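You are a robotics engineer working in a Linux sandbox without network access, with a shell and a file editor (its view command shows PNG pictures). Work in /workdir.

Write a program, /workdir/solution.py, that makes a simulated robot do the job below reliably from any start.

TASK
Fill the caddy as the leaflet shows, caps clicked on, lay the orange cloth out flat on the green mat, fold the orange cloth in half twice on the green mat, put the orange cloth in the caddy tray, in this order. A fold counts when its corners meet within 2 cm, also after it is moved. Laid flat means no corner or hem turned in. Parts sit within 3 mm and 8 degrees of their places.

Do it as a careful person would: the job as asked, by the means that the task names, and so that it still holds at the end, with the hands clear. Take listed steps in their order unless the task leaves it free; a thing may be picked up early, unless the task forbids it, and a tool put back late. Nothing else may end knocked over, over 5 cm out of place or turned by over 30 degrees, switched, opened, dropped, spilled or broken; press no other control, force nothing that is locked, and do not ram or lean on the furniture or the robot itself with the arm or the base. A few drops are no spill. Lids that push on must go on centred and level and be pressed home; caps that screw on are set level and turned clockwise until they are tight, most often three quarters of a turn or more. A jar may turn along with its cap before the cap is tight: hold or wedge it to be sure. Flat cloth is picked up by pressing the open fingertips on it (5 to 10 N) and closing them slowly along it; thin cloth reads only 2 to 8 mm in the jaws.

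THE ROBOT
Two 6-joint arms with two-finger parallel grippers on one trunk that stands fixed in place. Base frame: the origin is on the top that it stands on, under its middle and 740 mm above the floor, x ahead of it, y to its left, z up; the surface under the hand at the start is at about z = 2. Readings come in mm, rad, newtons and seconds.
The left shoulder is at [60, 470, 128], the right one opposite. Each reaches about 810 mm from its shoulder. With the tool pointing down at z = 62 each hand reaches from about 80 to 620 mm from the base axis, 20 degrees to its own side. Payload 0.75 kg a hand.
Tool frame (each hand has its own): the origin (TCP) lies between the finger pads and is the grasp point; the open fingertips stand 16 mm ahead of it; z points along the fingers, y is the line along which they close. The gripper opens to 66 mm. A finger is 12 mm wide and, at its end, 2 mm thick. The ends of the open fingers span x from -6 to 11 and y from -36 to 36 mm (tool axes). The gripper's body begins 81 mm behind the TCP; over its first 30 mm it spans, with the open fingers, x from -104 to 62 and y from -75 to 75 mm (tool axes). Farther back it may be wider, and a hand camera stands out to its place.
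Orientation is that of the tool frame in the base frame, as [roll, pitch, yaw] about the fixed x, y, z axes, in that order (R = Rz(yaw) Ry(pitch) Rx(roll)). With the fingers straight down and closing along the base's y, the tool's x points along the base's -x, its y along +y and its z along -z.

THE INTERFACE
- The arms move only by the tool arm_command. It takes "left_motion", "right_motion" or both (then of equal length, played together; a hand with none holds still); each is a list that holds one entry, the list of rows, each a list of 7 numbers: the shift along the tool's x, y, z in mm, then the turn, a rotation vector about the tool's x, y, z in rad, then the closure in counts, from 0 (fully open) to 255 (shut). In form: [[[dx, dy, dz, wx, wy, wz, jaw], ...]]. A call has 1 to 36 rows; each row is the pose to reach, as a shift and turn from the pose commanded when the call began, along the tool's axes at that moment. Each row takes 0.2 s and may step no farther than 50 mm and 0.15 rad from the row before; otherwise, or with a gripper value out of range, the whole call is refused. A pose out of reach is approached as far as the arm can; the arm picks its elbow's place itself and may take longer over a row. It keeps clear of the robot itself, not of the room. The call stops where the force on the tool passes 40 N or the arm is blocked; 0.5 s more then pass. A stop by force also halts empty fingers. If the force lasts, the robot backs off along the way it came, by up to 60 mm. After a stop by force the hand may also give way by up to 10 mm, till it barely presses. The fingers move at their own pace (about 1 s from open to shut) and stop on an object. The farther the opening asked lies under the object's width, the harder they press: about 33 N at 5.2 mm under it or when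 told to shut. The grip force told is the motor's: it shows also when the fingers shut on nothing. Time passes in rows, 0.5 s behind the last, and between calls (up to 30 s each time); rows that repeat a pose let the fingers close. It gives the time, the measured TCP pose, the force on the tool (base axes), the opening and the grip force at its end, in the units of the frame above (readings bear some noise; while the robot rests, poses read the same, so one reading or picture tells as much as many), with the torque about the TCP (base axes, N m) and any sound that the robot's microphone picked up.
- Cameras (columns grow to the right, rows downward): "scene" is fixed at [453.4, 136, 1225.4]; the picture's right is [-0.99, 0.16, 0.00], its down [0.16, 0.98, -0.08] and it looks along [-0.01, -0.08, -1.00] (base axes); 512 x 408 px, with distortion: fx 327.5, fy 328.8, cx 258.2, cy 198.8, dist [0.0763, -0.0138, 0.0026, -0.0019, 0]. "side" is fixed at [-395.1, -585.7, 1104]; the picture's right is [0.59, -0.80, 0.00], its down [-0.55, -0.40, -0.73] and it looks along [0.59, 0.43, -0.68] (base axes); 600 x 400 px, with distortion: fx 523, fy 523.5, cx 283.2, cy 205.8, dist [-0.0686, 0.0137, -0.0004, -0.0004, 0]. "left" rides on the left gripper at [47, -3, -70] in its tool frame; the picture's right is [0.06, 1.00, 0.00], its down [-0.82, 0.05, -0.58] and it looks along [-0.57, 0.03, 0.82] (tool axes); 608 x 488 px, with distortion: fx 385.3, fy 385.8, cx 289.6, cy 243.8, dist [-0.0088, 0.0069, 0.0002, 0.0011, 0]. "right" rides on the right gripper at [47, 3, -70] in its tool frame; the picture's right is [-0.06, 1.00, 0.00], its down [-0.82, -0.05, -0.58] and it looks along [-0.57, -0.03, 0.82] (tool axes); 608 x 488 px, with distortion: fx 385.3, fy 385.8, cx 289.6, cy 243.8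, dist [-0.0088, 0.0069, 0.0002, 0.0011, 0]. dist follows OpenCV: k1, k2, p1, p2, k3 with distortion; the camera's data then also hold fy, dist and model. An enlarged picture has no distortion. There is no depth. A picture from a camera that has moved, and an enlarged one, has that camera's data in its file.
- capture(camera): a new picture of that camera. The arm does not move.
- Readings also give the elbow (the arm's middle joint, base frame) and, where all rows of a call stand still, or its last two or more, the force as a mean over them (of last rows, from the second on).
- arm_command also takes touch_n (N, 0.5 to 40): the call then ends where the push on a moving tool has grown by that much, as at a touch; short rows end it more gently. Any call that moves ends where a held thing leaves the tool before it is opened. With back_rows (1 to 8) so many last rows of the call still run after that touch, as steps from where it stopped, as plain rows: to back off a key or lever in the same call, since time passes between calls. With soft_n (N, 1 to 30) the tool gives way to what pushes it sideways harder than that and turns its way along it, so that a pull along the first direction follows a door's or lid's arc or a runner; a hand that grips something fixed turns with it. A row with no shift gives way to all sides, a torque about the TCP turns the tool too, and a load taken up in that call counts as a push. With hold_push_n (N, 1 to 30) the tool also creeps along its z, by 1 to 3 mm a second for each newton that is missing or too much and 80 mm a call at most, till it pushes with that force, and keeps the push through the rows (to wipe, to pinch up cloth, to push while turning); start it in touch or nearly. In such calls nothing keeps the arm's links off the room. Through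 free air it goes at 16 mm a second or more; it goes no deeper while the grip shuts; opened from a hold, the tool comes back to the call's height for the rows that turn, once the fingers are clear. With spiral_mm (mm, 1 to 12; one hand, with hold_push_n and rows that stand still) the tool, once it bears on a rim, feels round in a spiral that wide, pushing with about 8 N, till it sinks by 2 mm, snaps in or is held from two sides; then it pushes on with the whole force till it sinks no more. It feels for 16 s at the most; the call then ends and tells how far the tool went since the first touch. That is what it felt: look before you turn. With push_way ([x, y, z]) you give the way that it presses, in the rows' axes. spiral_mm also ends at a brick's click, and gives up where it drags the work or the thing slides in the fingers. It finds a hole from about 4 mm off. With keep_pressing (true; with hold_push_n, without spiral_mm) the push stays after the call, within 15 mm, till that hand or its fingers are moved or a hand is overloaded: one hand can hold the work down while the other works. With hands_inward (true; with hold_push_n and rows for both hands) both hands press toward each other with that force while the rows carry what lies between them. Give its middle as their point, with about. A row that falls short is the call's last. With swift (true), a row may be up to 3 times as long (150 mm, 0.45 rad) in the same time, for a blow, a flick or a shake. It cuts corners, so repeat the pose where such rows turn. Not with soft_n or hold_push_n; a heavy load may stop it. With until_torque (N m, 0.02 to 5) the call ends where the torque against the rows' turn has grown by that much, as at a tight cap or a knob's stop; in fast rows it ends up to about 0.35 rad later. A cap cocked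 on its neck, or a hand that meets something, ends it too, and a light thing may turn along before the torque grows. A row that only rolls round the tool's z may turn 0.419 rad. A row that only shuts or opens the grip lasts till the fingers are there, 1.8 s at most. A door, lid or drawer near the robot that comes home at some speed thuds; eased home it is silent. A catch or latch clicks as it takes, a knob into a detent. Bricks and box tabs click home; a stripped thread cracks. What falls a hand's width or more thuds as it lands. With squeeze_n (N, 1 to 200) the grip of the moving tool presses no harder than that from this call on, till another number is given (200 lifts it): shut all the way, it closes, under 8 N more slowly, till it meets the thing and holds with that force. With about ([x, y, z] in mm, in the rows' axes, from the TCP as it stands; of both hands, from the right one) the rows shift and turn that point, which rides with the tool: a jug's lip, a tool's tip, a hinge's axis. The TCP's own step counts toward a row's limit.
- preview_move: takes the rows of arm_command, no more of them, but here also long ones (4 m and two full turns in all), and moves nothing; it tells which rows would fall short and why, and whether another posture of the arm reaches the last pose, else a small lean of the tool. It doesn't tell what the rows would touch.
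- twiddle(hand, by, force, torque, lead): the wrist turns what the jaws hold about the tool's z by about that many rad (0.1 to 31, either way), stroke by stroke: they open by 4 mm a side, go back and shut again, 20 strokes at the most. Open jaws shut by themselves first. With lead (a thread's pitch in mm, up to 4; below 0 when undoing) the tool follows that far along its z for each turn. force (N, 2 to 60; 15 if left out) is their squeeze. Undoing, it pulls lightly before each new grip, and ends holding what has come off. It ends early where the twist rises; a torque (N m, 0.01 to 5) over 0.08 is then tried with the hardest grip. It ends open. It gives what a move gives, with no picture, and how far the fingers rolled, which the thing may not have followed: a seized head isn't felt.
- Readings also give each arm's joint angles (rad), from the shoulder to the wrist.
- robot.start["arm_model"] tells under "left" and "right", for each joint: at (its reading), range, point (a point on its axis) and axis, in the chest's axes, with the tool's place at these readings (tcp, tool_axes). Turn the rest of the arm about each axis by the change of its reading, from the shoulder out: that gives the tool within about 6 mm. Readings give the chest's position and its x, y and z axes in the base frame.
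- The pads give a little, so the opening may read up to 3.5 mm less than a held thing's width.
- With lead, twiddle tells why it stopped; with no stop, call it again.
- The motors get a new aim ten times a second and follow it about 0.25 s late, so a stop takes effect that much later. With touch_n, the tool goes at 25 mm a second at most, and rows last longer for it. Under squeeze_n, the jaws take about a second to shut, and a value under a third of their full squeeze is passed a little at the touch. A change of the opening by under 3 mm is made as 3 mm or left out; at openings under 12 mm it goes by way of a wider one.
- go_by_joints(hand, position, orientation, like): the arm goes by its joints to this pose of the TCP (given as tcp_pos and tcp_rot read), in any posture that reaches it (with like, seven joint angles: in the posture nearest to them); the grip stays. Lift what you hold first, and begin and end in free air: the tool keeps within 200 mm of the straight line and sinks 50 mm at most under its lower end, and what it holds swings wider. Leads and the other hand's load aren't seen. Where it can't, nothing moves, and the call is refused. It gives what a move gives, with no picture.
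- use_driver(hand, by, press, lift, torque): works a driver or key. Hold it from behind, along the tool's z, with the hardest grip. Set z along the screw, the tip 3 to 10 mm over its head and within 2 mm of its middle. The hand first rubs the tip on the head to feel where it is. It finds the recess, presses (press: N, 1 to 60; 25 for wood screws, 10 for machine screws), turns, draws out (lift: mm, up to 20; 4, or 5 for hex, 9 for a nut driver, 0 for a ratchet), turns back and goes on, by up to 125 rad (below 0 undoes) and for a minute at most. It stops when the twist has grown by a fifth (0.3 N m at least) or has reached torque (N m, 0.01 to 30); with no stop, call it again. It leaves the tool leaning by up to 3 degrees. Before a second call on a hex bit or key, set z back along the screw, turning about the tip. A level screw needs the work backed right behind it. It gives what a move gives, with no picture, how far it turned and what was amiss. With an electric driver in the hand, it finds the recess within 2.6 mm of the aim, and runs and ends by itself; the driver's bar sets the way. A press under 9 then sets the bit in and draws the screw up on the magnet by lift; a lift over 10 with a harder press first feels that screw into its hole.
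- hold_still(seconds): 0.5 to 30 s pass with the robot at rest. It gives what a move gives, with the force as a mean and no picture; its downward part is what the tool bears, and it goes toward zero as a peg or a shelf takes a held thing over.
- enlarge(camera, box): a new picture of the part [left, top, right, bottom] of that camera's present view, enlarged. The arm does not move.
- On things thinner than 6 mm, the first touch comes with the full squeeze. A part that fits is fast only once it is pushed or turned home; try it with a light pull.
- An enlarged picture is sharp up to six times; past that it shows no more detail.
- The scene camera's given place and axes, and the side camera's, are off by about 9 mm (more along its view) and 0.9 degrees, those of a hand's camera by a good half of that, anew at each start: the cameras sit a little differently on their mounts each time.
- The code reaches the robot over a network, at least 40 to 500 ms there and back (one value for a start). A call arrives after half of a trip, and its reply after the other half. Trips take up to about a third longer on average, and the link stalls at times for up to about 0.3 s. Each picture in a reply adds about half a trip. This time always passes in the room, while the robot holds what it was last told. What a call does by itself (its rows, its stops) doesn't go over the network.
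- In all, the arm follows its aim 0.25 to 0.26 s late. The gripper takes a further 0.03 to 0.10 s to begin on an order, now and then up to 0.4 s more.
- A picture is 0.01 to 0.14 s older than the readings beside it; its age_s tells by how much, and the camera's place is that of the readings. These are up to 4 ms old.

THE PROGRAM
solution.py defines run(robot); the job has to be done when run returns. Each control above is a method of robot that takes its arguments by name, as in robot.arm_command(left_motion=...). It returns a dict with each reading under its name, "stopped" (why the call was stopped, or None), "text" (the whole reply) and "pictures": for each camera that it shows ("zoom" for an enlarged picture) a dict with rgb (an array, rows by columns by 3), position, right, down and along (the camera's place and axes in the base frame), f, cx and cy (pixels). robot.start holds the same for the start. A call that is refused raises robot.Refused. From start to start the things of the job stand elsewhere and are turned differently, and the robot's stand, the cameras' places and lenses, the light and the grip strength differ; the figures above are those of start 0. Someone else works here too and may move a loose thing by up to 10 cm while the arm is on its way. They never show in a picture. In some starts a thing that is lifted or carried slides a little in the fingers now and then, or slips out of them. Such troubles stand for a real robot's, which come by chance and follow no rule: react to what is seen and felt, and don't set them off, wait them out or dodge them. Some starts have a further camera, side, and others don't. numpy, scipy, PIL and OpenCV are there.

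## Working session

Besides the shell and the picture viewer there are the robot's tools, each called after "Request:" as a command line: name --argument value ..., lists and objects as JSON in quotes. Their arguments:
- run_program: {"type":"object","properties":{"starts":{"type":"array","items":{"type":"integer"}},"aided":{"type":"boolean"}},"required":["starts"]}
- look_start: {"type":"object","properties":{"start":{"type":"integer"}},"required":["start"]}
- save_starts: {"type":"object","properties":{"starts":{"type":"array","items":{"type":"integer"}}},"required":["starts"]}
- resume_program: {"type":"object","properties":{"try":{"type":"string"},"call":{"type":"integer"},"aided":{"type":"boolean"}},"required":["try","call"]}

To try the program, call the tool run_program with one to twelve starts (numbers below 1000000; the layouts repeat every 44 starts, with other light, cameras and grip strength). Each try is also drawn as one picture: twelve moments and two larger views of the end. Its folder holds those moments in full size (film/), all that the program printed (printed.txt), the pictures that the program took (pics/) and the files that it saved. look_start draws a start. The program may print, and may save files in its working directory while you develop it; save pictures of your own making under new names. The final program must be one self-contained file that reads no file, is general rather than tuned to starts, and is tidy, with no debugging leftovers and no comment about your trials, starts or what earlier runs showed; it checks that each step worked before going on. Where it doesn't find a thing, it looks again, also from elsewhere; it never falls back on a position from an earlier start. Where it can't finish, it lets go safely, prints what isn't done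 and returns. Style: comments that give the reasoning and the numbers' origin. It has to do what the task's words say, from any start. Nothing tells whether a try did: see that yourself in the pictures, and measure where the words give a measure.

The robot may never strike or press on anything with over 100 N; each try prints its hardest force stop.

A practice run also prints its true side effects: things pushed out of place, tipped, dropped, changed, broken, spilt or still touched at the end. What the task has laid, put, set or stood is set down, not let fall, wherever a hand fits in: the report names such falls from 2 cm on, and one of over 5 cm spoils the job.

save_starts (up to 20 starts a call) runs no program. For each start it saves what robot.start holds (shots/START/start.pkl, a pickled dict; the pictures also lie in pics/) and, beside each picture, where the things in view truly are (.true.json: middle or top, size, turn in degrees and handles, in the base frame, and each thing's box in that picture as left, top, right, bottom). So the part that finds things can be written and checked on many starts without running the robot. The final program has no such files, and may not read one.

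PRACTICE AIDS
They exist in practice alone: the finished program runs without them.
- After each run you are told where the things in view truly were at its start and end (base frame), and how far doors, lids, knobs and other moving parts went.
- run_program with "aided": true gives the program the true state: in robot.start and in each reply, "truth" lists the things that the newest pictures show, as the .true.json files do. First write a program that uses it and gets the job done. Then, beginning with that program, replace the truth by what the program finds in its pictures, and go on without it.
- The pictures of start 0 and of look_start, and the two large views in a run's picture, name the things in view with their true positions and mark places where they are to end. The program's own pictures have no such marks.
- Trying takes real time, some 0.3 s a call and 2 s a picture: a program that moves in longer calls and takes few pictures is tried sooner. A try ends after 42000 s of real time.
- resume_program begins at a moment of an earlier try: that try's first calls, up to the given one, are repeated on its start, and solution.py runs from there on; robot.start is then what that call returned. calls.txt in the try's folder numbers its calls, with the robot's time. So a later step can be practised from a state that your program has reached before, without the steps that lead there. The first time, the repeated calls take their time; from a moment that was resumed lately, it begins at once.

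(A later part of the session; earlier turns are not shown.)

```bash
cd /workdir && cat src/c_rig.py; cat src/dev.py src/devk.py x30.py
```

```text
# ---------------------------------------------------------------------------
# The robot as a whole: moving its arms to true poses, and looking.
# ---------------------------------------------------------------------------

ROW_TIME, ROWS_A_CALL = 0.2, 36
SHUT, FULL_WIDTH = 255, 66.0
# Views of a point from which an arm's errors can be told apart, as
# (heading away from the arm's own, lean, spin, distance).
CALIBRATION_VIEWS = [(0, 0.0, 0, 400), (0.45, 0.35, 0.3, 280), (0, 0.0, 0.9, 260), (0, 0.55, 0, 270),
                     (-0.45, 0.3, -0.3, 250), (0, 0.0, -0.9, 260)]


def jaw_for(width):
    return int(round(np.clip(SHUT * (1 - width / FULL_WIDTH), 0, SHUT)))


def jaw_steps(arm, count):
    """Even steps to the opening asked for.  Under 12 mm the gripper follows no small steps, so that part is one."""
    jaws = np.linspace(jaw_for(arm.width), arm.jaw, count + 1)[1:]
    return np.where(jaws > jaw_for(13), max(arm.jaw, jaw_for(13)), jaws)


class Rig:
    def __init__(self, robot):
        self.robot = robot
        self.left, self.right = Arm("left", robot.start), Arm("right", robot.start)
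        self.arms = (self.left, self.right)
        self.fixed_cameras = [name for name in ("scene", "side") if name in robot.start["pictures"]]
        self.caddy = self.mat = self.landmarks = None
        self.surveyed, self.heard = False, []

    def rows_for(self, arm, poses):
        """What the joints have to read at each of these true poses."""
        plan = [arm.joints_for(pose, 0.08) for pose in poses]
        if any(q is None for q in plan):
            raise Setback("the %s hand cannot reach %s" % (arm.name, poses[-1][0].round()))
        return plan

    def move(self, paths, speed=190.0, turning=0.55, jaws=None, rest=0, free=True, **options):
        """Takes each arm's tool through its list of true poses along straight lines, in step.

        Speed is in mm/s and turning in rad/s.  `free` says that nothing pushes on the tools, so
        that where they end tells of the joints' friction.
        """
        corners = {arm: [arm.target or arm.pose] + list(path) for arm, path in paths.items()}
        poses = {arm: [] for arm in paths}
        for k in range(len(next(iter(paths.values())))):
            seconds = max(max(length(c[k + 1][0] - c[k][0]) / speed,
                              length(turn_of(c[k][1].T @ c[k + 1][1])) / turning) for c in corners.values())
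            count = max(1, int(np.ceil(seconds / ROW_TIME)))
            for arm, c in corners.items():
                poses[arm] += [between(c[k], c[k + 1], (n + 1) / count) for n in range(count)]
        plans = {arm: self.rows_for(arm, poses[arm] + poses[arm][-1:] * rest) for arm in paths}
        for arm, path in paths.items():
            arm.target = path[-1]
        return self.play(plans, jaws, free, **options)

    def swing(self, goals, jaws=None):
        """Takes each arm to a true pose by turning its joints evenly, which no wrist can snag on."""
        ends = {arm: self.rows_for(arm, [pose])[0] for arm, pose in goals.items()}
        count = 1 + int(max(np.abs(q - arm.q).max() for arm, q in ends.items()) / 0.12)
        for arm, pose in goals.items():
            arm.target = pose
        return self.play({arm: list(np.linspace(arm.q, q, count + 1)[1:]) for arm, q in ends.items()}, jaws)

    def play(self, plans, jaws=None, free=True, **options):
        """Sends each arm through its list of joint readings; returns the last reply."""
        before = {arm: arm.q for arm in plans}
        for arm, jaw in (jaws or {}).items():
            arm.jaw = jaw
        steps = {arm: [(arm.forward(arm.q), arm.aim)] + [(arm.forward(q), arm.command_for(q)) for q in plan]
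                 for arm, plan in plans.items()}
        rows = {arm: [] for arm in plans}
        for k in range(1, len(next(iter(steps.values())))):
            # A row may step 50 mm and 0.15 rad at the most; a longer one is cut up.
            count = 1 + int(max(max(length(s[k][1][0] - s[k - 1][1][0]) / 48,
                                    length(turn_of(s[k - 1][1][1].T @ s[k][1][1])) / 0.135) for s in steps.values()))
            for arm, s in steps.items():
                rows[arm] += [tuple(between(a, b, (n + 1) / count) for a, b in zip(s[k - 1], s[k]))
                              for n in range(count)]
        first, total = 0, len(next(iter(rows.values())))
        while first < total:
            # Beyond 1.4 rad from a call's start, rotation vectors step farther than their turns do.
            last = first + 1
            while last < min(total, first + ROWS_A_CALL) and all(
                    length(turn_of(arm.aim[1].T @ rows[arm][last][1][1])) < 1.4 for arm in rows):
                last += 1
            reply = self.send({arm: rows[arm][first:last] for arm in rows}, **options)
            first = total if reply["stopped"] else last
        for arm in plans:
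            if free and not reply["stopped"]:
                arm.learn(before[arm])
        return reply

    def send(self, rows, gradually=False, **options):
        """One call.  Rows are (reading expected, pose commanded) for each arm.

        The fingers are told their new opening at once, or gradually over the rows.
        """
        motions = {}
        for arm, steps in rows.items():
            position, axes = arm.aim
            jaws = jaw_steps(arm, len(steps)) if gradually else [arm.jaw] * len(steps)
            motions[arm.name + "_motion"] = [[
                [*map(float, axes.T @ (aim[0] - position)), *map(float, turn_of(axes.T @ aim[1])), int(round(jaw))]
                for (_, aim), jaw in zip(steps, jaws)]]
        reply = self.robot.arm_command(**motions, **options)
        self.heard.append(str(reply.get("heard", "")))
        shortfalls = [float(mm) + 100 * float(rad) for mm, rad in re.findall(r"short by ([\d.]+) mm and ([\d.]+) rad", reply["text"])]
        if max(shortfalls, default=0) > 15 and not reply["stopped"] and any(
                np.abs(motion)[..., :6].max() > 1e-6 for motion in motions.values()):
            reply["stopped"] = "out of reach"
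        for arm in self.arms:
            arm.read(reply)
        for arm, steps in rows.items():
            expected, arm.aim = steps[-1]
            if "is now the measured one" in (reply["stopped"] or "") and "touch_n" not in options:
                arm.aim = arm.reading
            elif reply["stopped"]:
                # The robot has put the command where the tool got to, which only the readings tell.
                expected, aim = min(steps, key=lambda step: length(step[0][0] - arm.reading[0])
                                    + 100 * length(turn_of(step[0][1].T @ arm.reading[1])))
                arm.aim = (aim[0] + arm.reading[0] - expected[0], aim[1])
            elif "hold_push_n" in options:
                ahead = arm.aim[1] @ options.get("push_way", Z)
                arm.aim = (arm.aim[0] + ahead * (ahead @ (arm.reading[0] - expected[0])), arm.aim[1])
            else:
                continue
            arm.goal, arm.target, arm.aim_known = arm.q, None, False
        if reply["stopped"] and "touch_n" not in options and "spiral_mm" not in options:
            raise Setback("a move was stopped: " + reply["stopped"])
        return reply

    def stay(self, jaws, rows=1, **options):
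        """Works the fingers and leaves the commanded poses as they are."""
        for arm, jaw in jaws.items():
            arm.jaw = jaw
        return self.send({arm: [(arm.reading, arm.aim)] * rows for arm in jaws}, **options)

    def settle(self, arms, within=1.5, tries=3):
        """Repeats the last pose until the tools stand that near to it."""
        for _ in range(tries):
            off = [arm for arm in arms if length(arm.pose[0] - arm.target[0]) > within]
            if not off:
                return
            for arm in off:
                arm.goal = arm.q
            self.move({arm: [arm.target] for arm in off})

    def ease_in(self, arm, pose):
        """Comes down on a pose from 20 mm above it, and returns the picture taken there.

        Every joint gets a run-up well beyond its friction, always from the same side.  So the tool
        ends within about half a millimetre of where it did the time before.
        """
        q, above = self.rows_for(arm, [pose, raised(pose, 20)])
        above = np.where(np.abs(q - above) < 0.002, q, above)
        # What the way down lacks of that is made up beforehand, up there, where nothing is near.
        extra = np.where(q > above, 1, -1) * np.maximum(0.012 + FRICTION - np.abs(q - above), 0)
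        arm.target = pose
        self.play({arm: [above] + [above - share * extra for share in (1, 1, 0.5)]
                   + list(np.linspace(above, q, 6))}, free=False)
        return self.picture(arm)

    def ease_on(self, arm, depth):
        """Goes straight down from where the tool is.  Joints that would barely move are left stuck."""
        change = self.rows_for(arm, [raised(arm.pose, -depth)])[0] - arm.q
        shares = np.linspace(0, 1, 4 + int(depth / 6))[1:]
        self.play({arm: [arm.goal + share * change * (np.abs(change) > 0.0015) for share in shares]}, free=False)
        arm.target = None

    def picture(self, arm):
        """A picture from the hand's camera, with the pose that the camera truly has."""
        camera = Camera(self.robot.capture(camera=arm.name)["pictures"][arm.name])
        arm.read_camera(camera)
        return camera.placed(*arm.eye(arm.pose))

    def learn_from(self, arm, camera):
        """Refines the arm's errors by the landmarks in its newest picture, and places that anew."""
        span, slack = (0.14, 15) if not arm.sightings else (0.05, 8) if len(arm.sightings) < 4 else (0.012, 3)
        seen = Sighting(camera, self.landmarks, span, slack)
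        if seen.good:
            arm.sightings.append((arm.q, seen))
            calibrate(self.arms, self.landmarks, 0.01 if self.surveyed else 100)
        return camera.placed(*arm.eye(arm.pose))

    def look(self, arm):
        return self.learn_from(arm, self.picture(arm))

    def view_of(self, arm, point, aside=0.0, lean=0.0, spin=0.0, distance=300.0, high=0.2):
        """The tool's pose that shows the point `high` rad above the picture's middle, clear of the fingers."""
        axes = tool_axes(arm.heading(point) + aside, lean, spin)
        sight = axes @ arm.mount[1] @ unit([0, -np.tan(high), 1])
        return np.asarray(point) - distance * sight - axes @ arm.mount[0], axes

    def home(self, arm):
        """A pose above the table in front of the arm's shoulder, out of the other arm's way."""
        inward = -np.sign(arm.shoulder[1])
        return at_height(arm.shoulder + 250 * level(0.3 * inward), 280), tool_axes(0.3 * inward)

    def fix_aim(self, arm):
        """Makes the commanded pose known: rows go from it, and go_by_joints alone sets it outright."""
        arm.goal = arm.q
        aim = arm.command_for(arm.q)
        try:
            reply = self.robot.go_by_joints(hand=arm.name, position=aim[0].tolist(),
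                                            orientation=Rotation.from_matrix(aim[1]).as_euler("xyz").tolist(),
                                            like=np.insert(arm.q * arm.signs, 2, 0).tolist())
        except self.robot.Refused:
            return
        arm.read(reply)
        arm.aim, arm.aim_known, arm.goal, arm.target = aim, not reply["stopped"], arm.q, None

    def rise(self, arms, height=240):
        """Lifts the hands straight up, as near to this height as they can."""
        paths = {}
        for arm in arms:
            place, axes = arm.pose
            poses = [(at_height(place, max(place[2], z)), axes) for z in np.arange(height, 0, -20)]
            paths[arm] = [next((pose for pose in poses if arm.reaches(pose)), arm.pose)]
            arm.target = None
        self.move(paths, free=False)

    def go_home(self, arms):
        self.rise(arms)
        for arm in arms:
            self.fix_aim(arm)
        self.swing({arm: self.home(arm) for arm in arms})

    def find_station(self, rough):
        """Finds caddy and mat with the left hand's camera.  The caddy so found anchors the frame."""
        for view in CALIBRATION_VIEWS:
            self.swing({self.left: self.view_of(self.left, at_height(rough.place, 10) - 30 * Y, *view[:3], 400)})
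            camera = self.picture(self.left)
            self.caddy = find_caddy(camera)
            seen = self.caddy and Sighting(camera, [self.caddy], 0.1, 25)
            self.mat = seen and seen.good and find_mat(seen.camera, self.caddy)
            if self.mat:
                self.mat.loose, self.landmarks = 8.0, [self.caddy, self.mat]
                self.learn_from(self.left, camera)
                return
        raise Trouble("the caddy and the mat were not found")

    def survey(self):
        """Finds the mat and the caddy, and calibrates both arms on them."""
        self.go_home(self.arms)
        for name in self.fixed_cameras:
            rough = find_caddy(Camera(self.robot.capture(camera=name)["pictures"][name]))
            if rough:
                break
        else:
            raise Trouble("no fixed camera shows the caddy")
        self.find_station(rough)
        for arm in self.arms:
            # The caddy has the most edges; where it is out of reach, the arm's side of the mat serves.
            middle = self.mat.world([0, np.sign(arm.shoulder[1]) * 130, 0])
            point = self.caddy.world([90, -50, 10]) if arm is self.left else self.mat.world([60, 90, 0])
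            pictures = []
            for view in CALIBRATION_VIEWS[arm is self.left:]:
                poses = [self.view_of(arm, target, *view) for target in (point, middle)]
                self.swing({arm: poses[0] if arm.reaches(poses[0], 0.6) else poses[1]})
                pictures.append(self.look(arm).rgb)
            # The last view is of the mat alone, against which the black fingertips stand out.
            self.swing({arm: self.view_of(arm, middle, 0, 0.15, 0, 300)})
            camera = self.picture(arm)
            arm.tips = find_tips(arm, pictures + [camera.rgb])
            self.learn_from(arm, camera)
            if len(arm.sightings) < 4 or arm.tips is None:
                raise Trouble("the %s hand's camera could not be calibrated" % arm.name)
            self.swing({arm: self.home(arm)})
            self.mat.loose = 0.5
        # The caddy is loose: from here on it is tracked, and only the mat still serves for calibration.
        self.surveyed = self.caddy.stale = True
        self.caddy = self.mat.caddy = Caddy(self.caddy.place)


# ---- dev only ----
import builtins, pickle, time, traceback
np.set_printoptions(suppress=True,linewidth=200,precision=1)
def print(*a):
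    with open('out.txt','a') as f: builtins.print(*a,file=f)
class Spy:
    def __init__(s,robot):
        s._r=robot; s.start=robot.start; s.Refused=robot.Refused; s.log=[]; s.t0=time.time(); s.last=robot.start; s.truth={}; s.npic=0; s.quiet=False
        s.note(robot.start); s.my=s.truth['green mat']['top'][1] if 'green mat' in s.truth else None
    def note(s,r):
        T=r.get('truth') or []
        for t in (T['things'] if isinstance(T,dict) else T): s.truth[t['name']]=t
    def __getattr__(s,k):
        f=getattr(s._r,k)
        def g(**kw):
            r=f(**kw); s.note(r)
            d={a:v for a,v in r.items() if a!='pictures'}; d.update(call=k,kw=kw,wall=time.time()-s.t0); s.log.append(d)
            if 'time_s' in r: s.last=r
            if k=='go_by_joints' and not s.quiet: print(f"  #{len(s.log)} t={r['time_s']} gbj {kw['hand']}",np.array(r[kw['hand']+'_tcp_pos'])-kw['position'],r['stopped'])
            if k=='arm_command' and not s.quiet:
                o={a:v for a,v in kw.items() if 'motion' not in a}
                for h in ('left','right'):
                    if h+'_motion' in kw:
                        arm=getattr(DEV['rig'],h); arm.read(r); p=arm.pose[0]; m=kw[h+'_motion'][0]
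                        print(f"  #{len(s.log)} t={r['time_s']} w={time.time()-s.t0:.0f} {h[0]} n={len(m)} jaw={m[-1][6]} p={p} err={(p-arm.target[0]) if arm.target else ''} F={r[h+'_wrist_force']} wd={r[h+'_width']} {o or ''}")
            if r.get('stopped'): print(f'     #{len(s.log)} TEXT',r['stopped'][:160])
            if 'heard' in r: print(f'     #{len(s.log)} SOUND',r['heard'])
            return r
        return g
DEV={}
def tw(p):
    """true base frame -> my frame"""
    rig=DEV['rig']; return rig.mat.world(np.array(p,float)-[374,rig.robot.my,0])
def tcloth(tag=''):
    c=DEV['rig'].robot.truth['orange cloth']; C=tw(c['own_corners'])
    if tag: print('  CLOTH',tag,C.round().astype(int).tolist(),c['lies_open'],c['top_z'])
    return C
def film(name,P,half=260):
    rig=DEV['rig']; r=rig.robot
    if name not in rig.fixed_cameras: return
    c=Camera(r.start['pictures'][name]); u=c.project(np.array(P,float)); k=half*c.focus[0]/c.depth(P); H,W=c.rgb.shape[:2]
    r.enlarge(camera=name,box=[int(v) for v in (max(0,u[0]-k*W/H),max(0,u[1]-k),min(W,u[0]+k*W/H),min(H,u[1]+k))])
_lf=Rig.learn_from
def _learn_from(self,arm,camera):
    n=len(arm.sightings); c=_lf(self,arm,camera)
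    if len(arm.sightings)>n:
        s=arm.sightings[-1][1]; d=s.change[:3]+np.cross(s.change[3:6],arm.pose[0]-s.camera.position)
        print(f'  #{len(self.robot.log)} sight {arm.name} n={s.count} share={s.share:.2f} tip moved {d} rot {length(s.change[3:6])*57.3:.2f}')
    else: print(f'  #{len(self.robot.log)} no sighting {arm.name}')
    return c
Rig.learn_from=_learn_from
def dev_run(robot,job):
    spy=Spy(robot); rig=DEV['rig']=Rig(spy)
    try: job(rig)
    except Exception: print(traceback.format_exc())
    finally: pickle.dump(spy.log,open('log.pkl','wb'))
def save_outline(o,tag,marks=()):
    """plan picture of an outline + its cameras, for offline work"""
    C=tcloth(); n=len(DEV['rig'].robot.log)+DEV.get('base',0); save_state()
    pickle.dump(dict(cams=[{k:v for k,v in c.__dict__.items() if k!="smooth"} for c in o.cameras],around=o.origin+330,C=C,mat=DEV['rig'].mat.place,tag=tag,marks=marks),open(f'o{n:03d}.pkl','wb'))
def save_state():
    rig=DEV['rig']; keep=lambda o,drop:{k:v for k,v in o.__dict__.items() if k not in drop}
    pickle.dump(dict(arms=[dict(keep(a,('sightings','lens')),sightings=[(q,dict(equations=s.equations,places=s.places,pose=(s.camera.position,s.camera.axes))) for q,s in a.sightings]) for a in rig.arms],
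        mat=rig.mat.place,anchor=rig.landmarks[0].place,caddy=rig.caddy.place,empty=rig.caddy.empty,my=rig.robot.my,truth=rig.robot.truth),open(f's{len(rig.robot.log)+DEV.get("base",0):03d}.pkl','wb'))
def resume_run(robot,job,run,call):
    import types
    st=pickle.load(open(f'/workdir/runs/{run}/s{call:03d}.pkl','rb')); start=pickle.load(open(f'/workdir/shots/{int(run.split("start")[1])%44}/start.pkl','rb'))
    spy=Spy(robot); spy.start=start; spy.truth=st['truth']; spy.my=st['my']; rig=DEV['rig']=Rig(spy); DEV['base']=call
    rig.caddy=Caddy(st['caddy']); rig.caddy.empty=st['empty']; rig.mat=Mat(st['mat'],rig.caddy); rig.mat.loose=.5; rig.surveyed=True; an=Caddy(st.get('anchor',st['caddy'])); an.stale=True; rig.landmarks=[an,rig.mat]
    for a,d in zip(rig.arms,st['arms']):
        a.__dict__.update(d); a.sightings=[(q,types.SimpleNamespace(equations=s['equations'],places=s['places'],camera=a.lens.placed(*s['pose']))) for q,s in d['sightings']]
    try: job(rig)
    except Exception: print(traceback.format_exc())
    finally: pickle.dump(spy.log,open('log.pkl','wb'))


# ---- dev: cloth notes ----
def _cnote(self,tag,o=None,pair=()):
    rig=self.rig; r=rig.robot
    if 'orange cloth' in r.truth:
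        c=r.truth['orange cloth']; C=tw(c['own_corners']); t=f"{C.round().astype(int).tolist()} {c['lies_open']} {c['top_z']}"
    else: C=np.zeros((4,3)); t=''
    extra=' '.join('c%d:%.0f/%.2f'%(np.argmin(length(C-v.place)),length(C-v.place).min(),v.belief) for v in pair)
    print(f"K #{len(r.log)+DEV.get('base',0)} t={r.last.get('time_s',0):.0f} w={time.time()-r.t0:.0f} |{tag} {extra}| {[a.width for a in rig.arms]} |{t}")
    if o is not None and not DEV.get('dry'):
        n=len(r.log)+DEV.get('base',0); save_state()
        pickle.dump(dict(cams=[{k:v for k,v in c.__dict__.items() if k!="smooth"} for c in o.cameras],around=o.origin+330,C=C,mat=rig.mat.place,tag=tag,marks=[(v.place,v.place) for v in pair]),open(f'o{n:03d}.pkl','wb'))
ClothHands.note=_cnote
Flattening.rounds=20; Flattening.variant=int(__import__("os").environ.get("VAR",0)); Folding.fold_slack=40; Folding.fold_tries=1
def _shot(self,tag,*arms):
    if DEV.get('shots',1):
        for a in arms: self.rig.picture(a)
    self.note(tag+' '+' '.join(str(tip_of(a).round().astype(int)).replace(' ',',') for a in self.rig.arms))
ClothHands.shot=_shot
def job(rig):
    r=rig.robot; r.quiet=True; DEV['shots']=0; rig.survey(); save_state(); rig.caddy.empty=set(); w=Folding(rig)
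    w.variant=int(abs(r.start['right_tcp_pos'][0])*10)%2; print('VARIANT',w.variant)
    o=w.fold(rig.mat.world([0,-330,0])); w.carry(o); o=w.look(rig.caddy.world(TRAY_MIDDLE)); w.is_folded(o,138); w.note('end',o)
def run(robot): dev_run(robot,job)
```

```bash
cd /workdir && cat src/a_core.py; head -c 1500 runs/050_start26/out.txt
```

```text
import copy
import itertools
import re

import cv2
import numpy as np
from scipy.ndimage import binary_fill_holes, distance_transform_edt, gaussian_filter1d, map_coordinates
from scipy.optimize import least_squares
from scipy.spatial import cKDTree
from scipy.spatial.transform import Rotation

# ---------------------------------------------------------------------------
# Geometry.  Lengths are mm and angles rad; a pose is (position, axes as columns).
# ---------------------------------------------------------------------------

X, Y, Z = np.eye(3)


class Trouble(Exception):
    """A step could not be done, and trying on would not help."""


class Setback(Trouble):
    """An attempt went wrong, and another may go better."""


def turn(vector):
    return cv2.Rodrigues(np.asarray(vector, float))[0]


def turn_of(axes):
    return Rotation.from_matrix(axes).as_rotvec()


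def unit(vector):
    vector = np.asarray(vector, float)
    return vector / (np.linalg.norm(vector, axis=-1, keepdims=True) + 1e-12)


def length(vector):
    return np.linalg.norm(vector, axis=-1)


def wrap(angle):
    return (angle + np.pi) % (2 * np.pi) - np.pi


def level(angle):
    """The level unit vector with this bearing."""
    return np.array([np.cos(angle), np.sin(angle), 0.0])


def bearing(vector):
    return np.arctan2(vector[1], vector[0])


def at_height(point, z):
    return np.array([point[0], point[1], z], float)


def tool_axes(heading, lean=0.0, spin=0.0):
    """Fingers down, then leant to point along the heading, then rolled about themselves."""
    return turn(Z * heading) @ turn(-Y * lean) @ np.diag([-1.0, 1.0, -1.0]) @ turn(Z * spin)


def raised(pose, height):
    return pose[0] + height * Z, pose[1]


def between(first, last, share):
    return (first[0] + share * (last[0] - first[0]),
            first[1] @ turn(share * turn_of(first[1].T @ last[1])))


class Camera:
    """A picture with the lens and the pose that it was taken with."""

    def __init__(self, picture):
        self.rgb = picture["rgb"]
        self.smooth = cv2.GaussianBlur(self.rgb.astype(np.float32), (0, 0), 0.7)
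        self.position = np.array(picture["position"], float)
        u, _, vt = np.linalg.svd(np.array([picture[k] for k in ("right", "down", "along")], float).T)
        self.axes = u @ vt
        self.focus = np.array([picture["f"], picture.get("fy", picture["f"])], float)
        self.middle = np.array([picture["cx"], picture["cy"]], float)
        self.dist = np.array(picture.get("dist", [0] * 5), float)

    def placed(self, position, axes):
        other = copy.copy(self)
        other.position, other.axes = position, axes
        return other

    def nudged(self, change):
        return self.placed(self.position + change[:3], turn(change[3:6]) @ self.axes)

    def depth(self, points):
        return (np.asarray(points) - self.position) @ self.axes[:, 2]

    def project(self, points):
        local = (np.asarray(points, float) - self.position) @ self.axes
        # The lens model holds only near the picture, so what lies far outside is pinned there.
        x, y = (np.clip(local[..., k] / np.maximum(local[..., 2], 1e-3), -1.5, 1.5) for k in (0, 1))
        k1, k2, p1, p2, k3 = self.dist
        r2 = x * x + y * y
        gain = 1 + r2 * (k1 + r2 * (k2 + r2 * k3))
        bent = np.stack([x * gain + 2 * p1 * x * y + p2 * (r2 + 2 * x * x),
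                         y * gain + p1 * (r2 + 2 * y * y) + 2 * p2 * x * y], -1)
        return bent * self.focus + self.middle

    def sees(self, points, margin=3):
        pixels = self.project(points)
        size = np.array(self.rgb.shape[1::-1])
        return (self.depth(points) > 20) & np.all((pixels >= margin) & (pixels <= size - 1 - margin), -1)

    def rays(self, pixels):
        matrix = np.array([[self.focus[0], 0, self.middle[0]], [0, self.focus[1], self.middle[1]], [0, 0, 1]])
        pixels = np.asarray(pixels, float)
        flat = cv2.undistortPoints(pixels.reshape(-1, 1, 2), matrix, self.dist).reshape(-1, 2)
        return (np.c_[flat, np.ones(len(flat))] @ self.axes.T).reshape(pixels.shape[:-1] + (3,))

    def on_plane(self, pixels, z):
        rays = self.rays(pixels)
        return self.position + rays * ((z - self.position[2]) / rays[..., 2])[..., None]


def sample(image, pixels, order=1):
    return map_coordinates(image, [pixels[..., 1], pixels[..., 0]], order=order, mode="nearest")


# ---------------------------------------------------------------------------
# One arm: its kinematics, and how the truth and the command differ from its readings.
# ---------------------------------------------------------------------------

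# Shoulder to elbow, elbow to wrist, wrist to TCP, the upper arm's kink and the joints' ranges,
# all from robot.start["arm_model"].  Joints: waist, shoulder, elbow, roll, pitch, roll.
UPPER_ARM, FOREARM, WRIST, KINK = 305.9, 300.0, 199.7, 0.1956
LOWEST = np.array([-3.0, -1.78, 0.20, -3.0, 0.05, -3.0])
HIGHEST = np.array([3.0, 1.21, 3.05, 3.0, 2.15, 3.0])
FLANGE = np.array([[0, 0, 1], [0, 1, 0], [-1, 0, 0.0]])
# A soft joint stops short of its command: by its give times the arm's weight on it (rad per
# kg m) and by its friction (rad).  Both are first guesses; Arm.learn() refines them.
GIVE = np.array([0, -0.018, -0.027, -0.3, 0, 0])
FRICTION = np.array([0.005, 0.010, 0.0105, 0.0035, 0.006, 0.007])
# How much each joint yields to a torque, against the others.
SOFTNESS = np.array([1, 1, 1.5, 4, 4, 4])
# How far each error of an arm is to be expected from zero.  The task's text gives "some
# millimetres and 2 to 6 degrees" at the tool, and 5 mm and half a degree for a hand's camera.
ERROR_SPREAD = np.r_[0.015, [0.03] * 5,     # the joints' zeros
                     0.05, 0.05, 0.1, 0.1,  # bending under weight, shoulder to wrist pitch
                     4, 4, 4, 0.01, 0.01,   # the foot's place and tilt
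                     [3.5] * 3, [0.006] * 3]  # the camera on its mount


class Arm:
    def __init__(self, name, start):
        self.name = name
        self.shoulder = np.array(start["arm_model"][name]["point"][1], float) + [0, 0, start["chest position"][2]]
        self.errors = np.zeros(len(ERROR_SPREAD))
        # The left arm is the right one's mirror image, so three of its joints count backwards.
        self.signs = np.array([-1, 1, 1, -1, 1, -1]) if name == "left" else np.ones(6)
        self.jaw = 0
        self.read(start)
        self.way = np.zeros(6)
        self.lead = np.array([-FRICTION, 0 * FRICTION, FRICTION])
        self.goal = self.q
        self.aim = self.forward(self.q + GIVE * self.weight(self.q))
        self.aim_known = False
        self.target = None
        # The camera's mount as the task's text gives it: pitched by 35 degrees, rolled by 0.06 rad.
        roll = turn(Z * (-0.06 if name == "left" else 0.06))
        self.mount = (roll @ [47.0, 0, -70.0], roll @ turn(-Y * np.radians(35)) @ turn(Z * np.pi / 2))
        self.lens = Camera(start["pictures"][name])
        self.sightings, self.tips = [], None

    def read(self, reply):
        self.reading = (np.array(reply[self.name + "_tcp_pos"], float),
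                        Rotation.from_euler("xyz", reply[self.name + "_tcp_rot"]).as_matrix())
        self.q = np.array(reply[self.name + "_joint angles"])[[0, 1, 3, 4, 5, 6]] * self.signs
        self.width = reply[self.name + "_width"]
        self.force = np.array(reply[self.name + "_wrist_force"], float)

    def links(self, q):
        """The tool's pose, and each joint's axis and a point on it."""
        waist = turn(Z * q[0])
        upper = waist @ turn(Y * (q[1] + KINK - np.pi / 2))
        fore = upper @ turn(Y * (q[2] - KINK))
        rolled = fore @ turn(X * q[3])
        hand = rolled @ turn(Y * q[4]) @ turn(X * q[5])
        elbow = self.shoulder + UPPER_ARM * upper[:, 0]
        wrist = elbow + FOREARM * fore[:, 0]
        return ((wrist + WRIST * hand[:, 0], hand @ FLANGE),
                np.array([Z, waist[:, 1], waist[:, 1], fore[:, 0], rolled[:, 1], hand[:, 0]]),
                np.array([self.shoulder, self.shoulder, elbow, wrist, wrist, wrist]))

    def forward(self, q):
        return self.links(q)[0]

    def inverse(self, pose):
        """The joints for a pose, with the wrist bent the way that it starts; None out of reach."""
        position, axes = pose
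        wrist = position - WRIST * axes[:, 2] - self.shoulder
        cosine = (wrist @ wrist - UPPER_ARM ** 2 - FOREARM ** 2) / (2 * UPPER_ARM * FOREARM)
        if abs(cosine) > 1.04:
            return None
        bend = np.arccos(np.clip(cosine, -1, 1))
        rise = (np.arctan2(wrist[2], np.hypot(wrist[0], wrist[1]))
                + np.arctan2(FOREARM * np.sin(bend), UPPER_ARM + FOREARM * np.cos(bend)))
        m = (turn(Z * bearing(wrist)) @ turn(Y * (bend - rise))).T @ axes @ FLANGE.T
        return np.array([bearing(wrist), np.pi / 2 - rise - KINK, bend + KINK, np.arctan2(m[1, 0], -m[2, 0]),
                         np.arccos(np.clip(m[0, 0], -1, 1)), np.arctan2(m[0, 1], m[0, 2])])

    def weight(self, q):
        """The arm's weight as a moment about each joint (kg m), from rough masses of its links."""
        (position, axes), joint_axes, points = self.links(q)
        centres = np.array([(points[1] + points[2]) / 2, (points[2] + points[3]) / 2, points[3],
                            position - 90 * axes[:, 2]])
        masses = np.array([1.0, 0.9, 0.3, 0.8]) * (np.array([2, 3, 5, 6]) > np.arange(6)[:, None])
        arms = masses @ centres - masses.sum(1)[:, None] * points
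        return (arms[:, 0] * joint_axes[:, 1] - arms[:, 1] * joint_axes[:, 0]) / 1000

    def joint_errors(self, q):
        return self.errors[:6] + np.r_[0, self.errors[6:10], 0] * self.weight(q)

    def truly(self, q):
        """Where the tool truly is when the joints read q."""
        position, axes = self.forward(q + self.joint_errors(q))
        tilt = turn([self.errors[13], self.errors[14], 0])
        return self.shoulder + self.errors[10:13] + tilt @ (position - self.shoulder), tilt @ axes

    def joints_for(self, pose, slack=0.0):
        """What the joints have to read for the tool to be truly at this pose; None out of reach.

        A joint that would pass its end by less than `slack` stays at that end.
        """
        tilt = turn([self.errors[13], self.errors[14], 0]).T
        true_q = self.inverse((self.shoulder + tilt @ (pose[0] - self.shoulder - self.errors[10:13]), tilt @ pose[1]))
        if true_q is None:
            return None
        q = true_q - self.joint_errors(true_q - self.errors[:6])
        return np.clip(q, LOWEST, HIGHEST) if np.all((q > LOWEST - slack) & (q < HIGHEST + slack)) else None

    def reaches(self, pose, elbow=0.45):
        """Whether the pose can be had with elbow and wrist bent; straight, they fall short of commands."""
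        q = self.joints_for(pose)
        return q is not None and q[2] > elbow and q[4] > 0.22

    def read_camera(self, camera):
        """A picture's own pose is free of the readings' noise, so it gives the joints best."""
        axes = camera.axes @ self.mount[1].T
        q = self.inverse((camera.position - axes @ self.mount[0], axes))
        if q is not None and np.abs(q - self.q).max() < 0.1:
            self.q = q

    def true_mount(self, errors=None):
        errors = self.errors if errors is None else errors
        return self.mount[0] + errors[15:18], turn(errors[18:21]) @ self.mount[1]

    def eye(self, pose):
        """The hand camera's pose when the tool is at this one."""
        offset, axes = self.true_mount()
        return pose[0] + pose[1] @ offset, pose[1] @ axes

    def eye_slopes(self, q):
        """How the hand camera shifts and turns with each of the arm's errors, as columns."""
        pose, joint_axes, points = self.links(q + self.joint_errors(q))
        eye, none = self.eye(pose)[0], np.zeros((3, 3))
        joints = np.c_[np.cross(joint_axes, eye - points), joint_axes].T
        tilts = np.c_[np.cross([X, Y], eye - self.shoulder), [X, Y]].T
        return np.c_[joints, (joints * self.weight(q))[:, 1:5], np.r_[np.eye(3), none], tilts,
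                     np.r_[pose[1], none], np.r_[none, pose[1]]]

    @property
    def pose(self):
        return self.truly(self.q)

    def heading(self, point):
        return bearing(np.asarray(point)[:2] - self.shoulder[:2])

    def sinking_way(self):
        """The way to shift the command so that the soft joints press straight down and don't wander."""
        (position, _), joint_axes, points = self.links(self.q)
        slopes = np.cross(joint_axes, position - points)
        # Friction holds part of the load, so that about 0.7 of the springs' give shows.
        return unit(0.7 * unit(-(SOFTNESS * slopes[:, 2]) @ slopes) - 0.3 * Z)

    def command_for(self, q):
        """The pose to command so that the joints go on to q, given the way that each goes."""
        change = q - self.goal
        self.way = np.where(np.abs(change) > 3e-4, np.sign(change), self.way)
        self.goal = np.where(np.abs(change) > 3e-4, q, self.goal)
        self.aim_q = q + GIVE * self.weight(q) + self.lead[self.way.astype(int) + 1, np.arange(6)]
        return self.forward(self.aim_q)

    def learn(self, start_q):
        """After a free move: what is left to the goal corrects the command or the joints' leads."""
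        short = self.goal - self.q
        if not self.aim_known:
            # Pressing shifts the command by an amount that isn't told, but doesn't turn it.
            self.aim = (self.aim[0] + self.reading[0] - self.forward(self.goal)[0], self.aim[1])
            self.aim_known = True
        elif np.abs(short).max() < 0.04:
            moved = np.abs(self.q - start_q) > 0.001
            self.lead[self.way.astype(int) + 1, np.arange(6)] += 0.6 * short * moved
            usual = np.outer([-1, 0, 1], FRICTION)
            self.lead = usual + np.clip(self.lead - usual, -0.015, 0.015)
  #7 sight left n=324 share=0.97 tip moved [ -8.9 -10.7  -2.7] rot 3.94
  #9 sight left n=243 share=0.98 tip moved [-0.5 -5.1  0.3] rot 0.91
  #11 sight left n=228 share=0.99 tip moved [ 0.2 -2.2  0.2] rot 0.15
  #13 sight left n=239 share=0.97 tip moved [-0.1 -0.4 -0.2] rot 0.13
  #15 sight left n=235 share=0.99 tip moved [-0.1  0.  -0. ] rot 0.06
  #17 sight left n=138 share=0.97 tip moved [ 0.8 -0.2 -0.5] rot 0.16
  #19 sight left n=169 share=0.99 tip moved [-0.2 -0.1 -0.1] rot 0.04
  #22 no sighting right
  #24 sight right n=146 share=0.99 tip moved [1.5 2.6 8.5] rot 3.48
  #26 no sighting right
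  #28 sight right n=71 share=0.97 tip moved [-2.3  0.8  1.3] rot 0.59
  #30 no sighting right
  #32 sight right n=116 share=1.00 tip moved [7.2 0.5 1. ] rot 1.06
  #34 no sighting right
Traceback (most recent call last):
  File "solution.py", line 2523, in dev_run
    try: job(rig)
         ~~~^^^^^
  File "solution.py", line 2585, in job
    r=rig.robot; r.quiet=True; DEV['shots']=0; rig.survey(); save_state(); rig.caddy.empty=set(); w=Folding(rig)
                                               ~~~~~~~~~~^^
  File "solution.py", line 910, in survey
    raise Trouble("the %s hand's camera could not be calibrated" % arm.name)
<run_path>.Trouble: the right hand's camera could not be calibrated
```

```bash
cd /workdir && sed -n 1,334p src/b_sight.py | grep -n "" | sed -n 1,250p | cut -d: -f2- ; ls runs/050_start26/pics | head -30
```

```text
# ---------------------------------------------------------------------------
# Seeing: colours, the mat and the caddy as landmarks, and the arms' calibration on them.
# ---------------------------------------------------------------------------

# Sizes as measured in pictures.  The caddy's own x runs from its tray to its row of wells.
MAT_HALF, MAT_TOP = np.array([175.0, 210.0]), 2.0
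CADDY_HALF, CADDY_TOP, CADDY_FLOOR = np.array([131.0, 100.0]), 24.0, 4.0
TRAY_MIDDLE, TRAY_HALF = np.array([-31.0, 0.0, CADDY_FLOOR]), 96.0
WELLS = {1: (96.0, 68.0, 15.6), 2: (96.0, 14.0, 19.6), 3: (96.0, -34.0, 7.6), 4: (96.0, -72.0, 9.6)}
# The corner of each open fingertip that is nearest to the camera, in the tool's axes.
TIP_CORNERS = np.array([[8.0, -33.3, 16.0], [8.0, 33.3, 16.0]])
BRIGHTER, LESS_GREEN, LESS_SLATE = range(3)


def hsv(rgb):
    """Hue in degrees, saturation from 0 to 1 and value from 0 to 255, with the grain smoothed."""
    planes = cv2.cvtColor(cv2.GaussianBlur(rgb.astype(np.float32), (0, 0), 0.7), cv2.COLOR_RGB2HSV)
    return planes[..., 0], planes[..., 1], planes[..., 2]


def orange(rgb):
    hue, saturation, value = hsv(rgb)
    return (hue > 14) & (hue < 42) & (saturation > 0.45) & (value > 22)


def green(rgb):
    hue, saturation, value = hsv(rgb)
    return (hue > 105) & (hue < 168) & (saturation > 0.24) & (value > 45)


def foreign(rgb):
    """Whatever is bright but neither the mat's green nor the blue of table and caddy."""
    hue, saturation, value = hsv(rgb)
    odd = (value > 75) & ((hue < 100) | (hue > 250) | (saturation < 0.09))
    return cv2.morphologyEx(odd.astype(np.uint8), cv2.MORPH_OPEN, np.ones((3, 3))) > 0


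def grown(mask, pixels):
    return cv2.dilate(mask.astype(np.uint8), np.ones((2 * pixels + 1,) * 2, np.uint8)) > 0


def robot_mask(rgb):
    """The robot's fingers and links: near black, and reaching in from the picture's border."""
    smooth = cv2.GaussianBlur(rgb.astype(np.float32), (0, 0), 1.0)
    dark = (smooth.max(2) < 62) & (np.abs(smooth[..., 2] - smooth[..., 0]) < 12)
    labels = cv2.connectedComponents(cv2.morphologyEx(dark.astype(np.uint8), cv2.MORPH_OPEN, np.ones((7, 7))))[1]
    border = np.r_[labels[0], labels[-1], labels[:, 0], labels[:, -1]]
    return np.isin(labels, border[border > 0])


def straight_edge(first, last, outward, cue):
    """Rows of point, direction, outward normal and cue, one for every 6 mm of an edge."""
    first, last = np.array(first, float), np.array(last, float)
    count = int(length(last - first) / 6)
    points = first + (last - first) * ((np.arange(count) + 0.5) / count)[:, None]
    return np.c_[points, np.tile(np.r_[unit(last - first), outward, cue], (count, 1))]


def round_edge(centre, radius, cue, count=28):
    outward = np.array([level(angle) for angle in np.linspace(0, 2 * np.pi, count, endpoint=False)])
    return np.c_[centre + radius * outward, np.cross(Z, outward), outward, np.full(len(outward), cue)]


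def sides(centre, half, inset):
    """A rectangle's sides, less its rounded corners, as (first, last, outward)."""
    for out, along in ((X, Y), (-X, Y), (Y, X), (-Y, X)):
        middle = centre + out * (np.abs(out[:2]) @ half)
        reach = along * (along[:2] @ half - inset)
        yield middle - reach, middle + reach, out


class Landmark:
    """A thing of known shape that lies on the table at place = (x, y, turn)."""

    def __init__(self, place):
        self.place = np.array(place, float)
        self.loose = 0.2

    @property
    def spread(self):
        """How far its true place may be from `place`."""
        return self.loose * np.array([1, 1, 1 / 200])

    @property
    def axes(self):
        return turn(Z * self.place[2])

    def world(self, points, place=None):
        place = self.place if place is None else place
        return np.asarray(points, float) @ turn(Z * place[2]).T + at_height(place, 0)

    def world_edges(self, rows, place=None):
        return np.c_[self.world(rows[:, :3], place), rows[:, 3:6] @ self.axes.T, rows[:, 6:9] @ self.axes.T, rows[:, 9]]

    def own(self, points):
        return (np.asarray(points, float) - at_height(self.place, 0)) @ self.axes

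    @staticmethod
    def outline(eye, half, top, cue):
        """Seen from outside, a side's outline is its foot; from inside, its top."""
        edges = []
        for first, last, out in sides(np.zeros(3), half, 12):
            rise = Z * top * ((eye - first) @ out < 0)
            edges.append(straight_edge(first + rise, last + rise, out, cue))
        return edges


class Mat(Landmark):
    def __init__(self, place, caddy):
        super().__init__(place)
        self.caddy = caddy

    def edges(self, eye):
        rows = np.vstack(self.outline(self.own(eye), MAT_HALF, MAT_TOP, LESS_GREEN))
        # The caddy hides an edge whose line of sight passes below its top.
        points = self.world(rows[:, :3])
        passing = self.caddy.own(points + (eye - points) * CADDY_TOP / eye[2])
        return rows[np.any(np.abs(passing[:, :2]) > CADDY_HALF + 3 + self.loose, 1)]


class Caddy(Landmark):
    def __init__(self, place):
        super().__init__(place)
        self.empty, self.stale = set(WELLS), False

    def well(self, number):
        return self.world(at_height(WELLS[number], CADDY_TOP))

    def edges(self, eye):
        eye = self.own(eye)
        # The side next to the mat is left out: the mat's far stronger edge would be taken for it.
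        edges = self.outline(eye, CADDY_HALF, CADDY_TOP, LESS_SLATE)[:3]
        edges += [round_edge(at_height(WELLS[n], CADDY_TOP), WELLS[n][2], BRIGHTER) for n in sorted(self.empty)]
        # A rim of the tray shows only against its own wall, which lies in shade.
        edges += [straight_edge(first, last, out, BRIGHTER)
                  for first, last, out in sides(at_height(TRAY_MIDDLE, CADDY_TOP), np.full(2, TRAY_HALF), 6)
                  if (eye - first) @ out < -17]
        return np.vstack(edges)[:0 if self.stale else None]


def cue_images(rgb):
    """One image for each kind of edge, each rising outward across such an edge by about 0.3."""
    r, g, b = np.moveaxis(cv2.GaussianBlur(rgb.astype(np.float32), (0, 0), 1.0), 2, 0)
    return np.array([(r + g + b) / 330, (b - g) / 60, (2 * g - r - b) / 60])


def edge_normals(camera, rows):
    pixels = camera.project(rows[:, :3])
    along = unit(camera.project(rows[:, :3] + 0.5 * rows[:, 3:6]) - pixels)
    normals = along[:, ::-1] * [-1, 1]
    outward = camera.project(rows[:, :3] + 0.5 * rows[:, 6:9]) - pixels
    return pixels, normals * np.sign((outward * normals).sum(1))[:, None]


def find_edges(camera, cues, hidden, rows, reach):
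    """For each edge row the steepest rise of its cue within `reach` pixels across it."""
    pixels, normals = edge_normals(camera, rows)
    steps = np.arange(-reach - 1, reach + 1.01, 0.5)
    spots = pixels[:, None] + steps[:, None] * normals[:, None]
    profiles = np.choose(rows[:, 9:10].astype(int), [sample(cue, spots) for cue in cues])
    covered = sample(hidden.astype(np.uint8), spots, 0)[:, 1:-1] > 0
    rises, steps = (profiles[:, 2:] - profiles[:, :-2]) * ~covered, steps[1:-1]
    best = np.argmax(np.sqrt(np.maximum(rises, 0)) * (1 - 0.5 * (steps / reach) ** 2), 1).clip(1, len(steps) - 2)
    before, peak, after = (rises[np.arange(len(best)), best + k] for k in (-1, 0, 1))
    shift = steps[best] + 0.5 * np.clip(0.5 * (before - after) / np.minimum(before - 2 * peak + after, -1e-6), -1, 1)
    shown = camera.sees(rows[:, :3]) & ~covered[:, len(steps) // 2]
    return shown, shown & (peak > 0.015) & (np.abs(shift) < reach - 0.5), pixels + shift[:, None] * normals, normals


def best_turn(camera, cues, hidden, rows, span):
    """The turn of the camera, up to `span` about each axis, that lays the edges best on the picture."""
    slopes = np.array([[cv2.GaussianBlur(cv2.Sobel(cue, cv2.CV_32F, *d) * ~hidden, (0, 0), 3.0)
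                        for d in ((1, 0), (0, 1))] for cue in cues])
    rows = rows[camera.sees(rows[:, :3], -60)][::2]
    if len(rows) == 0:
        return np.zeros(3)
    normals = edge_normals(camera, rows)[1]
    pans = np.arange(-span, span + 1e-6, 0.013)
    turns = np.array([(a, b, c) for a in pans for b in pans for c in np.arange(-span, span + 1e-6, 0.035)])
    turns[:, 2] -= turns[:, 2].mean()
    turned = np.einsum("tij,pi->tpj", Rotation.from_rotvec(turns).as_matrix(),
                       (rows[:, :3] - camera.position) @ camera.axes)
    pixels = camera.placed(np.zeros(3), np.eye(3)).project(turned).round().astype(int)
    inside = np.all((pixels >= 0) & (pixels < hidden.shape[::-1]), -1)
    column, row = np.moveaxis(pixels * inside[..., None], -1, 0)
    cue = rows[:, 9].astype(int)
    rise = slopes[cue, 0, row, column] * normals[:, 0] + slopes[cue, 1, row, column] * normals[:, 1]
    return camera.axes @ turns[np.argmax((rise.clip(-0.15, 0.15) * inside).sum(1))]


def slopes(function, values, steps):
    """The function's derivatives by each of its values, as columns."""
    base = function(values)
    return np.array([(function(values + step * one) - base) / step for one, step in zip(np.eye(len(values)), steps)]).T


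class Sighting:
    """A picture laid on the landmarks' edges, and what that tells of the camera's pose and their places.

    The camera may be turned by `span` and shifted by `slack` from where it is thought to be.
    """

    def __init__(self, camera, landmarks, span, slack, covered=False):
        cues = cue_images(camera.rgb)
        hidden = grown(robot_mask(camera.rgb) | orange(camera.rgb) | covered, 5) | grown(foreign(camera.rgb), 3)
        own = [mark.edges(camera.position) for mark in landmarks]
        spread = np.r_[[slack] * 3, [span + 0.01] * 3, np.ravel([mark.spread for mark in landmarks])]

        def edges(change):
            return np.vstack([mark.world_edges(rows, mark.place + shift)
                              for mark, rows, shift in zip(landmarks, own, change[6:].reshape(-1, 3))])

        def misses(change):
            return ((camera.nudged(change).project(edges(change)[found, :3]) - pixels[found]) * normals[found]).sum(1)

        change = np.zeros(len(spread))
        if span > 0.015:
            change[3:6] = best_turn(camera, cues, hidden, edges(change), span)
        for reach in (14, 10, 7, 4, 3) if span > 0.015 else (7, 4, 3):
            shown, found, pixels, normals = find_edges(camera.nudged(change), cues, hidden, edges(change), reach)
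            # The weak pull toward what was expected settles whatever few edges leave open.
            change = least_squares(lambda c: np.r_[misses(c), c / spread], change, loss="soft_l1",
                                   f_scale=reach / 6, x_scale=spread).x
        found[found] = np.abs(misses(change)) < 1.0
        self.camera, self.change = camera.nudged(change), change
        self.places = np.ravel([mark.place for mark in landmarks]) + change[6:]
        self.count, self.share = found.sum(), found.sum() / max(1, shown.sum())
        self.good = self.count >= 50 and self.share >= 0.7
        self.debug = (edges(change), shown, found, pixels)
        if self.good:
            # The matches are boiled down to a few equations.  Neighbours err together, so each
            # counts as good to a pixel; and the arm's model fits any one pose to 0.3 mm and 1 mrad.
            rows = np.linalg.qr(np.c_[slopes(misses, change, spread * 1e-3), misses(change)], mode="r")[:-1]
            wobble = rows[:, :6] * np.repeat([0.3, 0.001], 3)
            self.equations = np.linalg.solve(np.linalg.cholesky(np.eye(len(rows)) + wobble @ wobble.T), rows)


def find_tips(arm, pictures):
    """The open fingertips' corners in the picture; the brightest of several views hides the room."""
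    image = np.max([cv2.GaussianBlur(rgb[..., 1].astype(np.float32), (0, 0), 0.8) for rgb in pictures], 0)
    lens = arm.lens.placed(*arm.mount)
    tips = []
    for corner, expected in zip(TIP_CORNERS, lens.project(TIP_CORNERS)):
        left, top = expected.round().astype(int) - 65
        window = image[top:top + 130, left:left + 130]
        dark, bright = np.percentile(window, [3, 70])
        labels = cv2.connectedComponents((window < dark + 0.4 * (bright - dark)).astype(np.uint8))[1]
        rows, columns = np.nonzero(labels == np.bincount(labels[-10:].ravel(), minlength=2)[1:].argmax() + 1)
000_left.json
000_left.png
000_right.json
000_right.png
000_scene.json
000_scene.png
000_side.json
000_side.png
006_scene.json
006_scene.png
008_left.json
008_left.png
011_left.json
011_left.png
013_left.json
013_left.png
016_left.json
016_left.png
018_left.json
018_left.png
021_left.json
021_left.png
023_left.json
023_left.png
027_right.json
027_right.png
029_right.json
029_right.png
032_right.json
032_right.png
```

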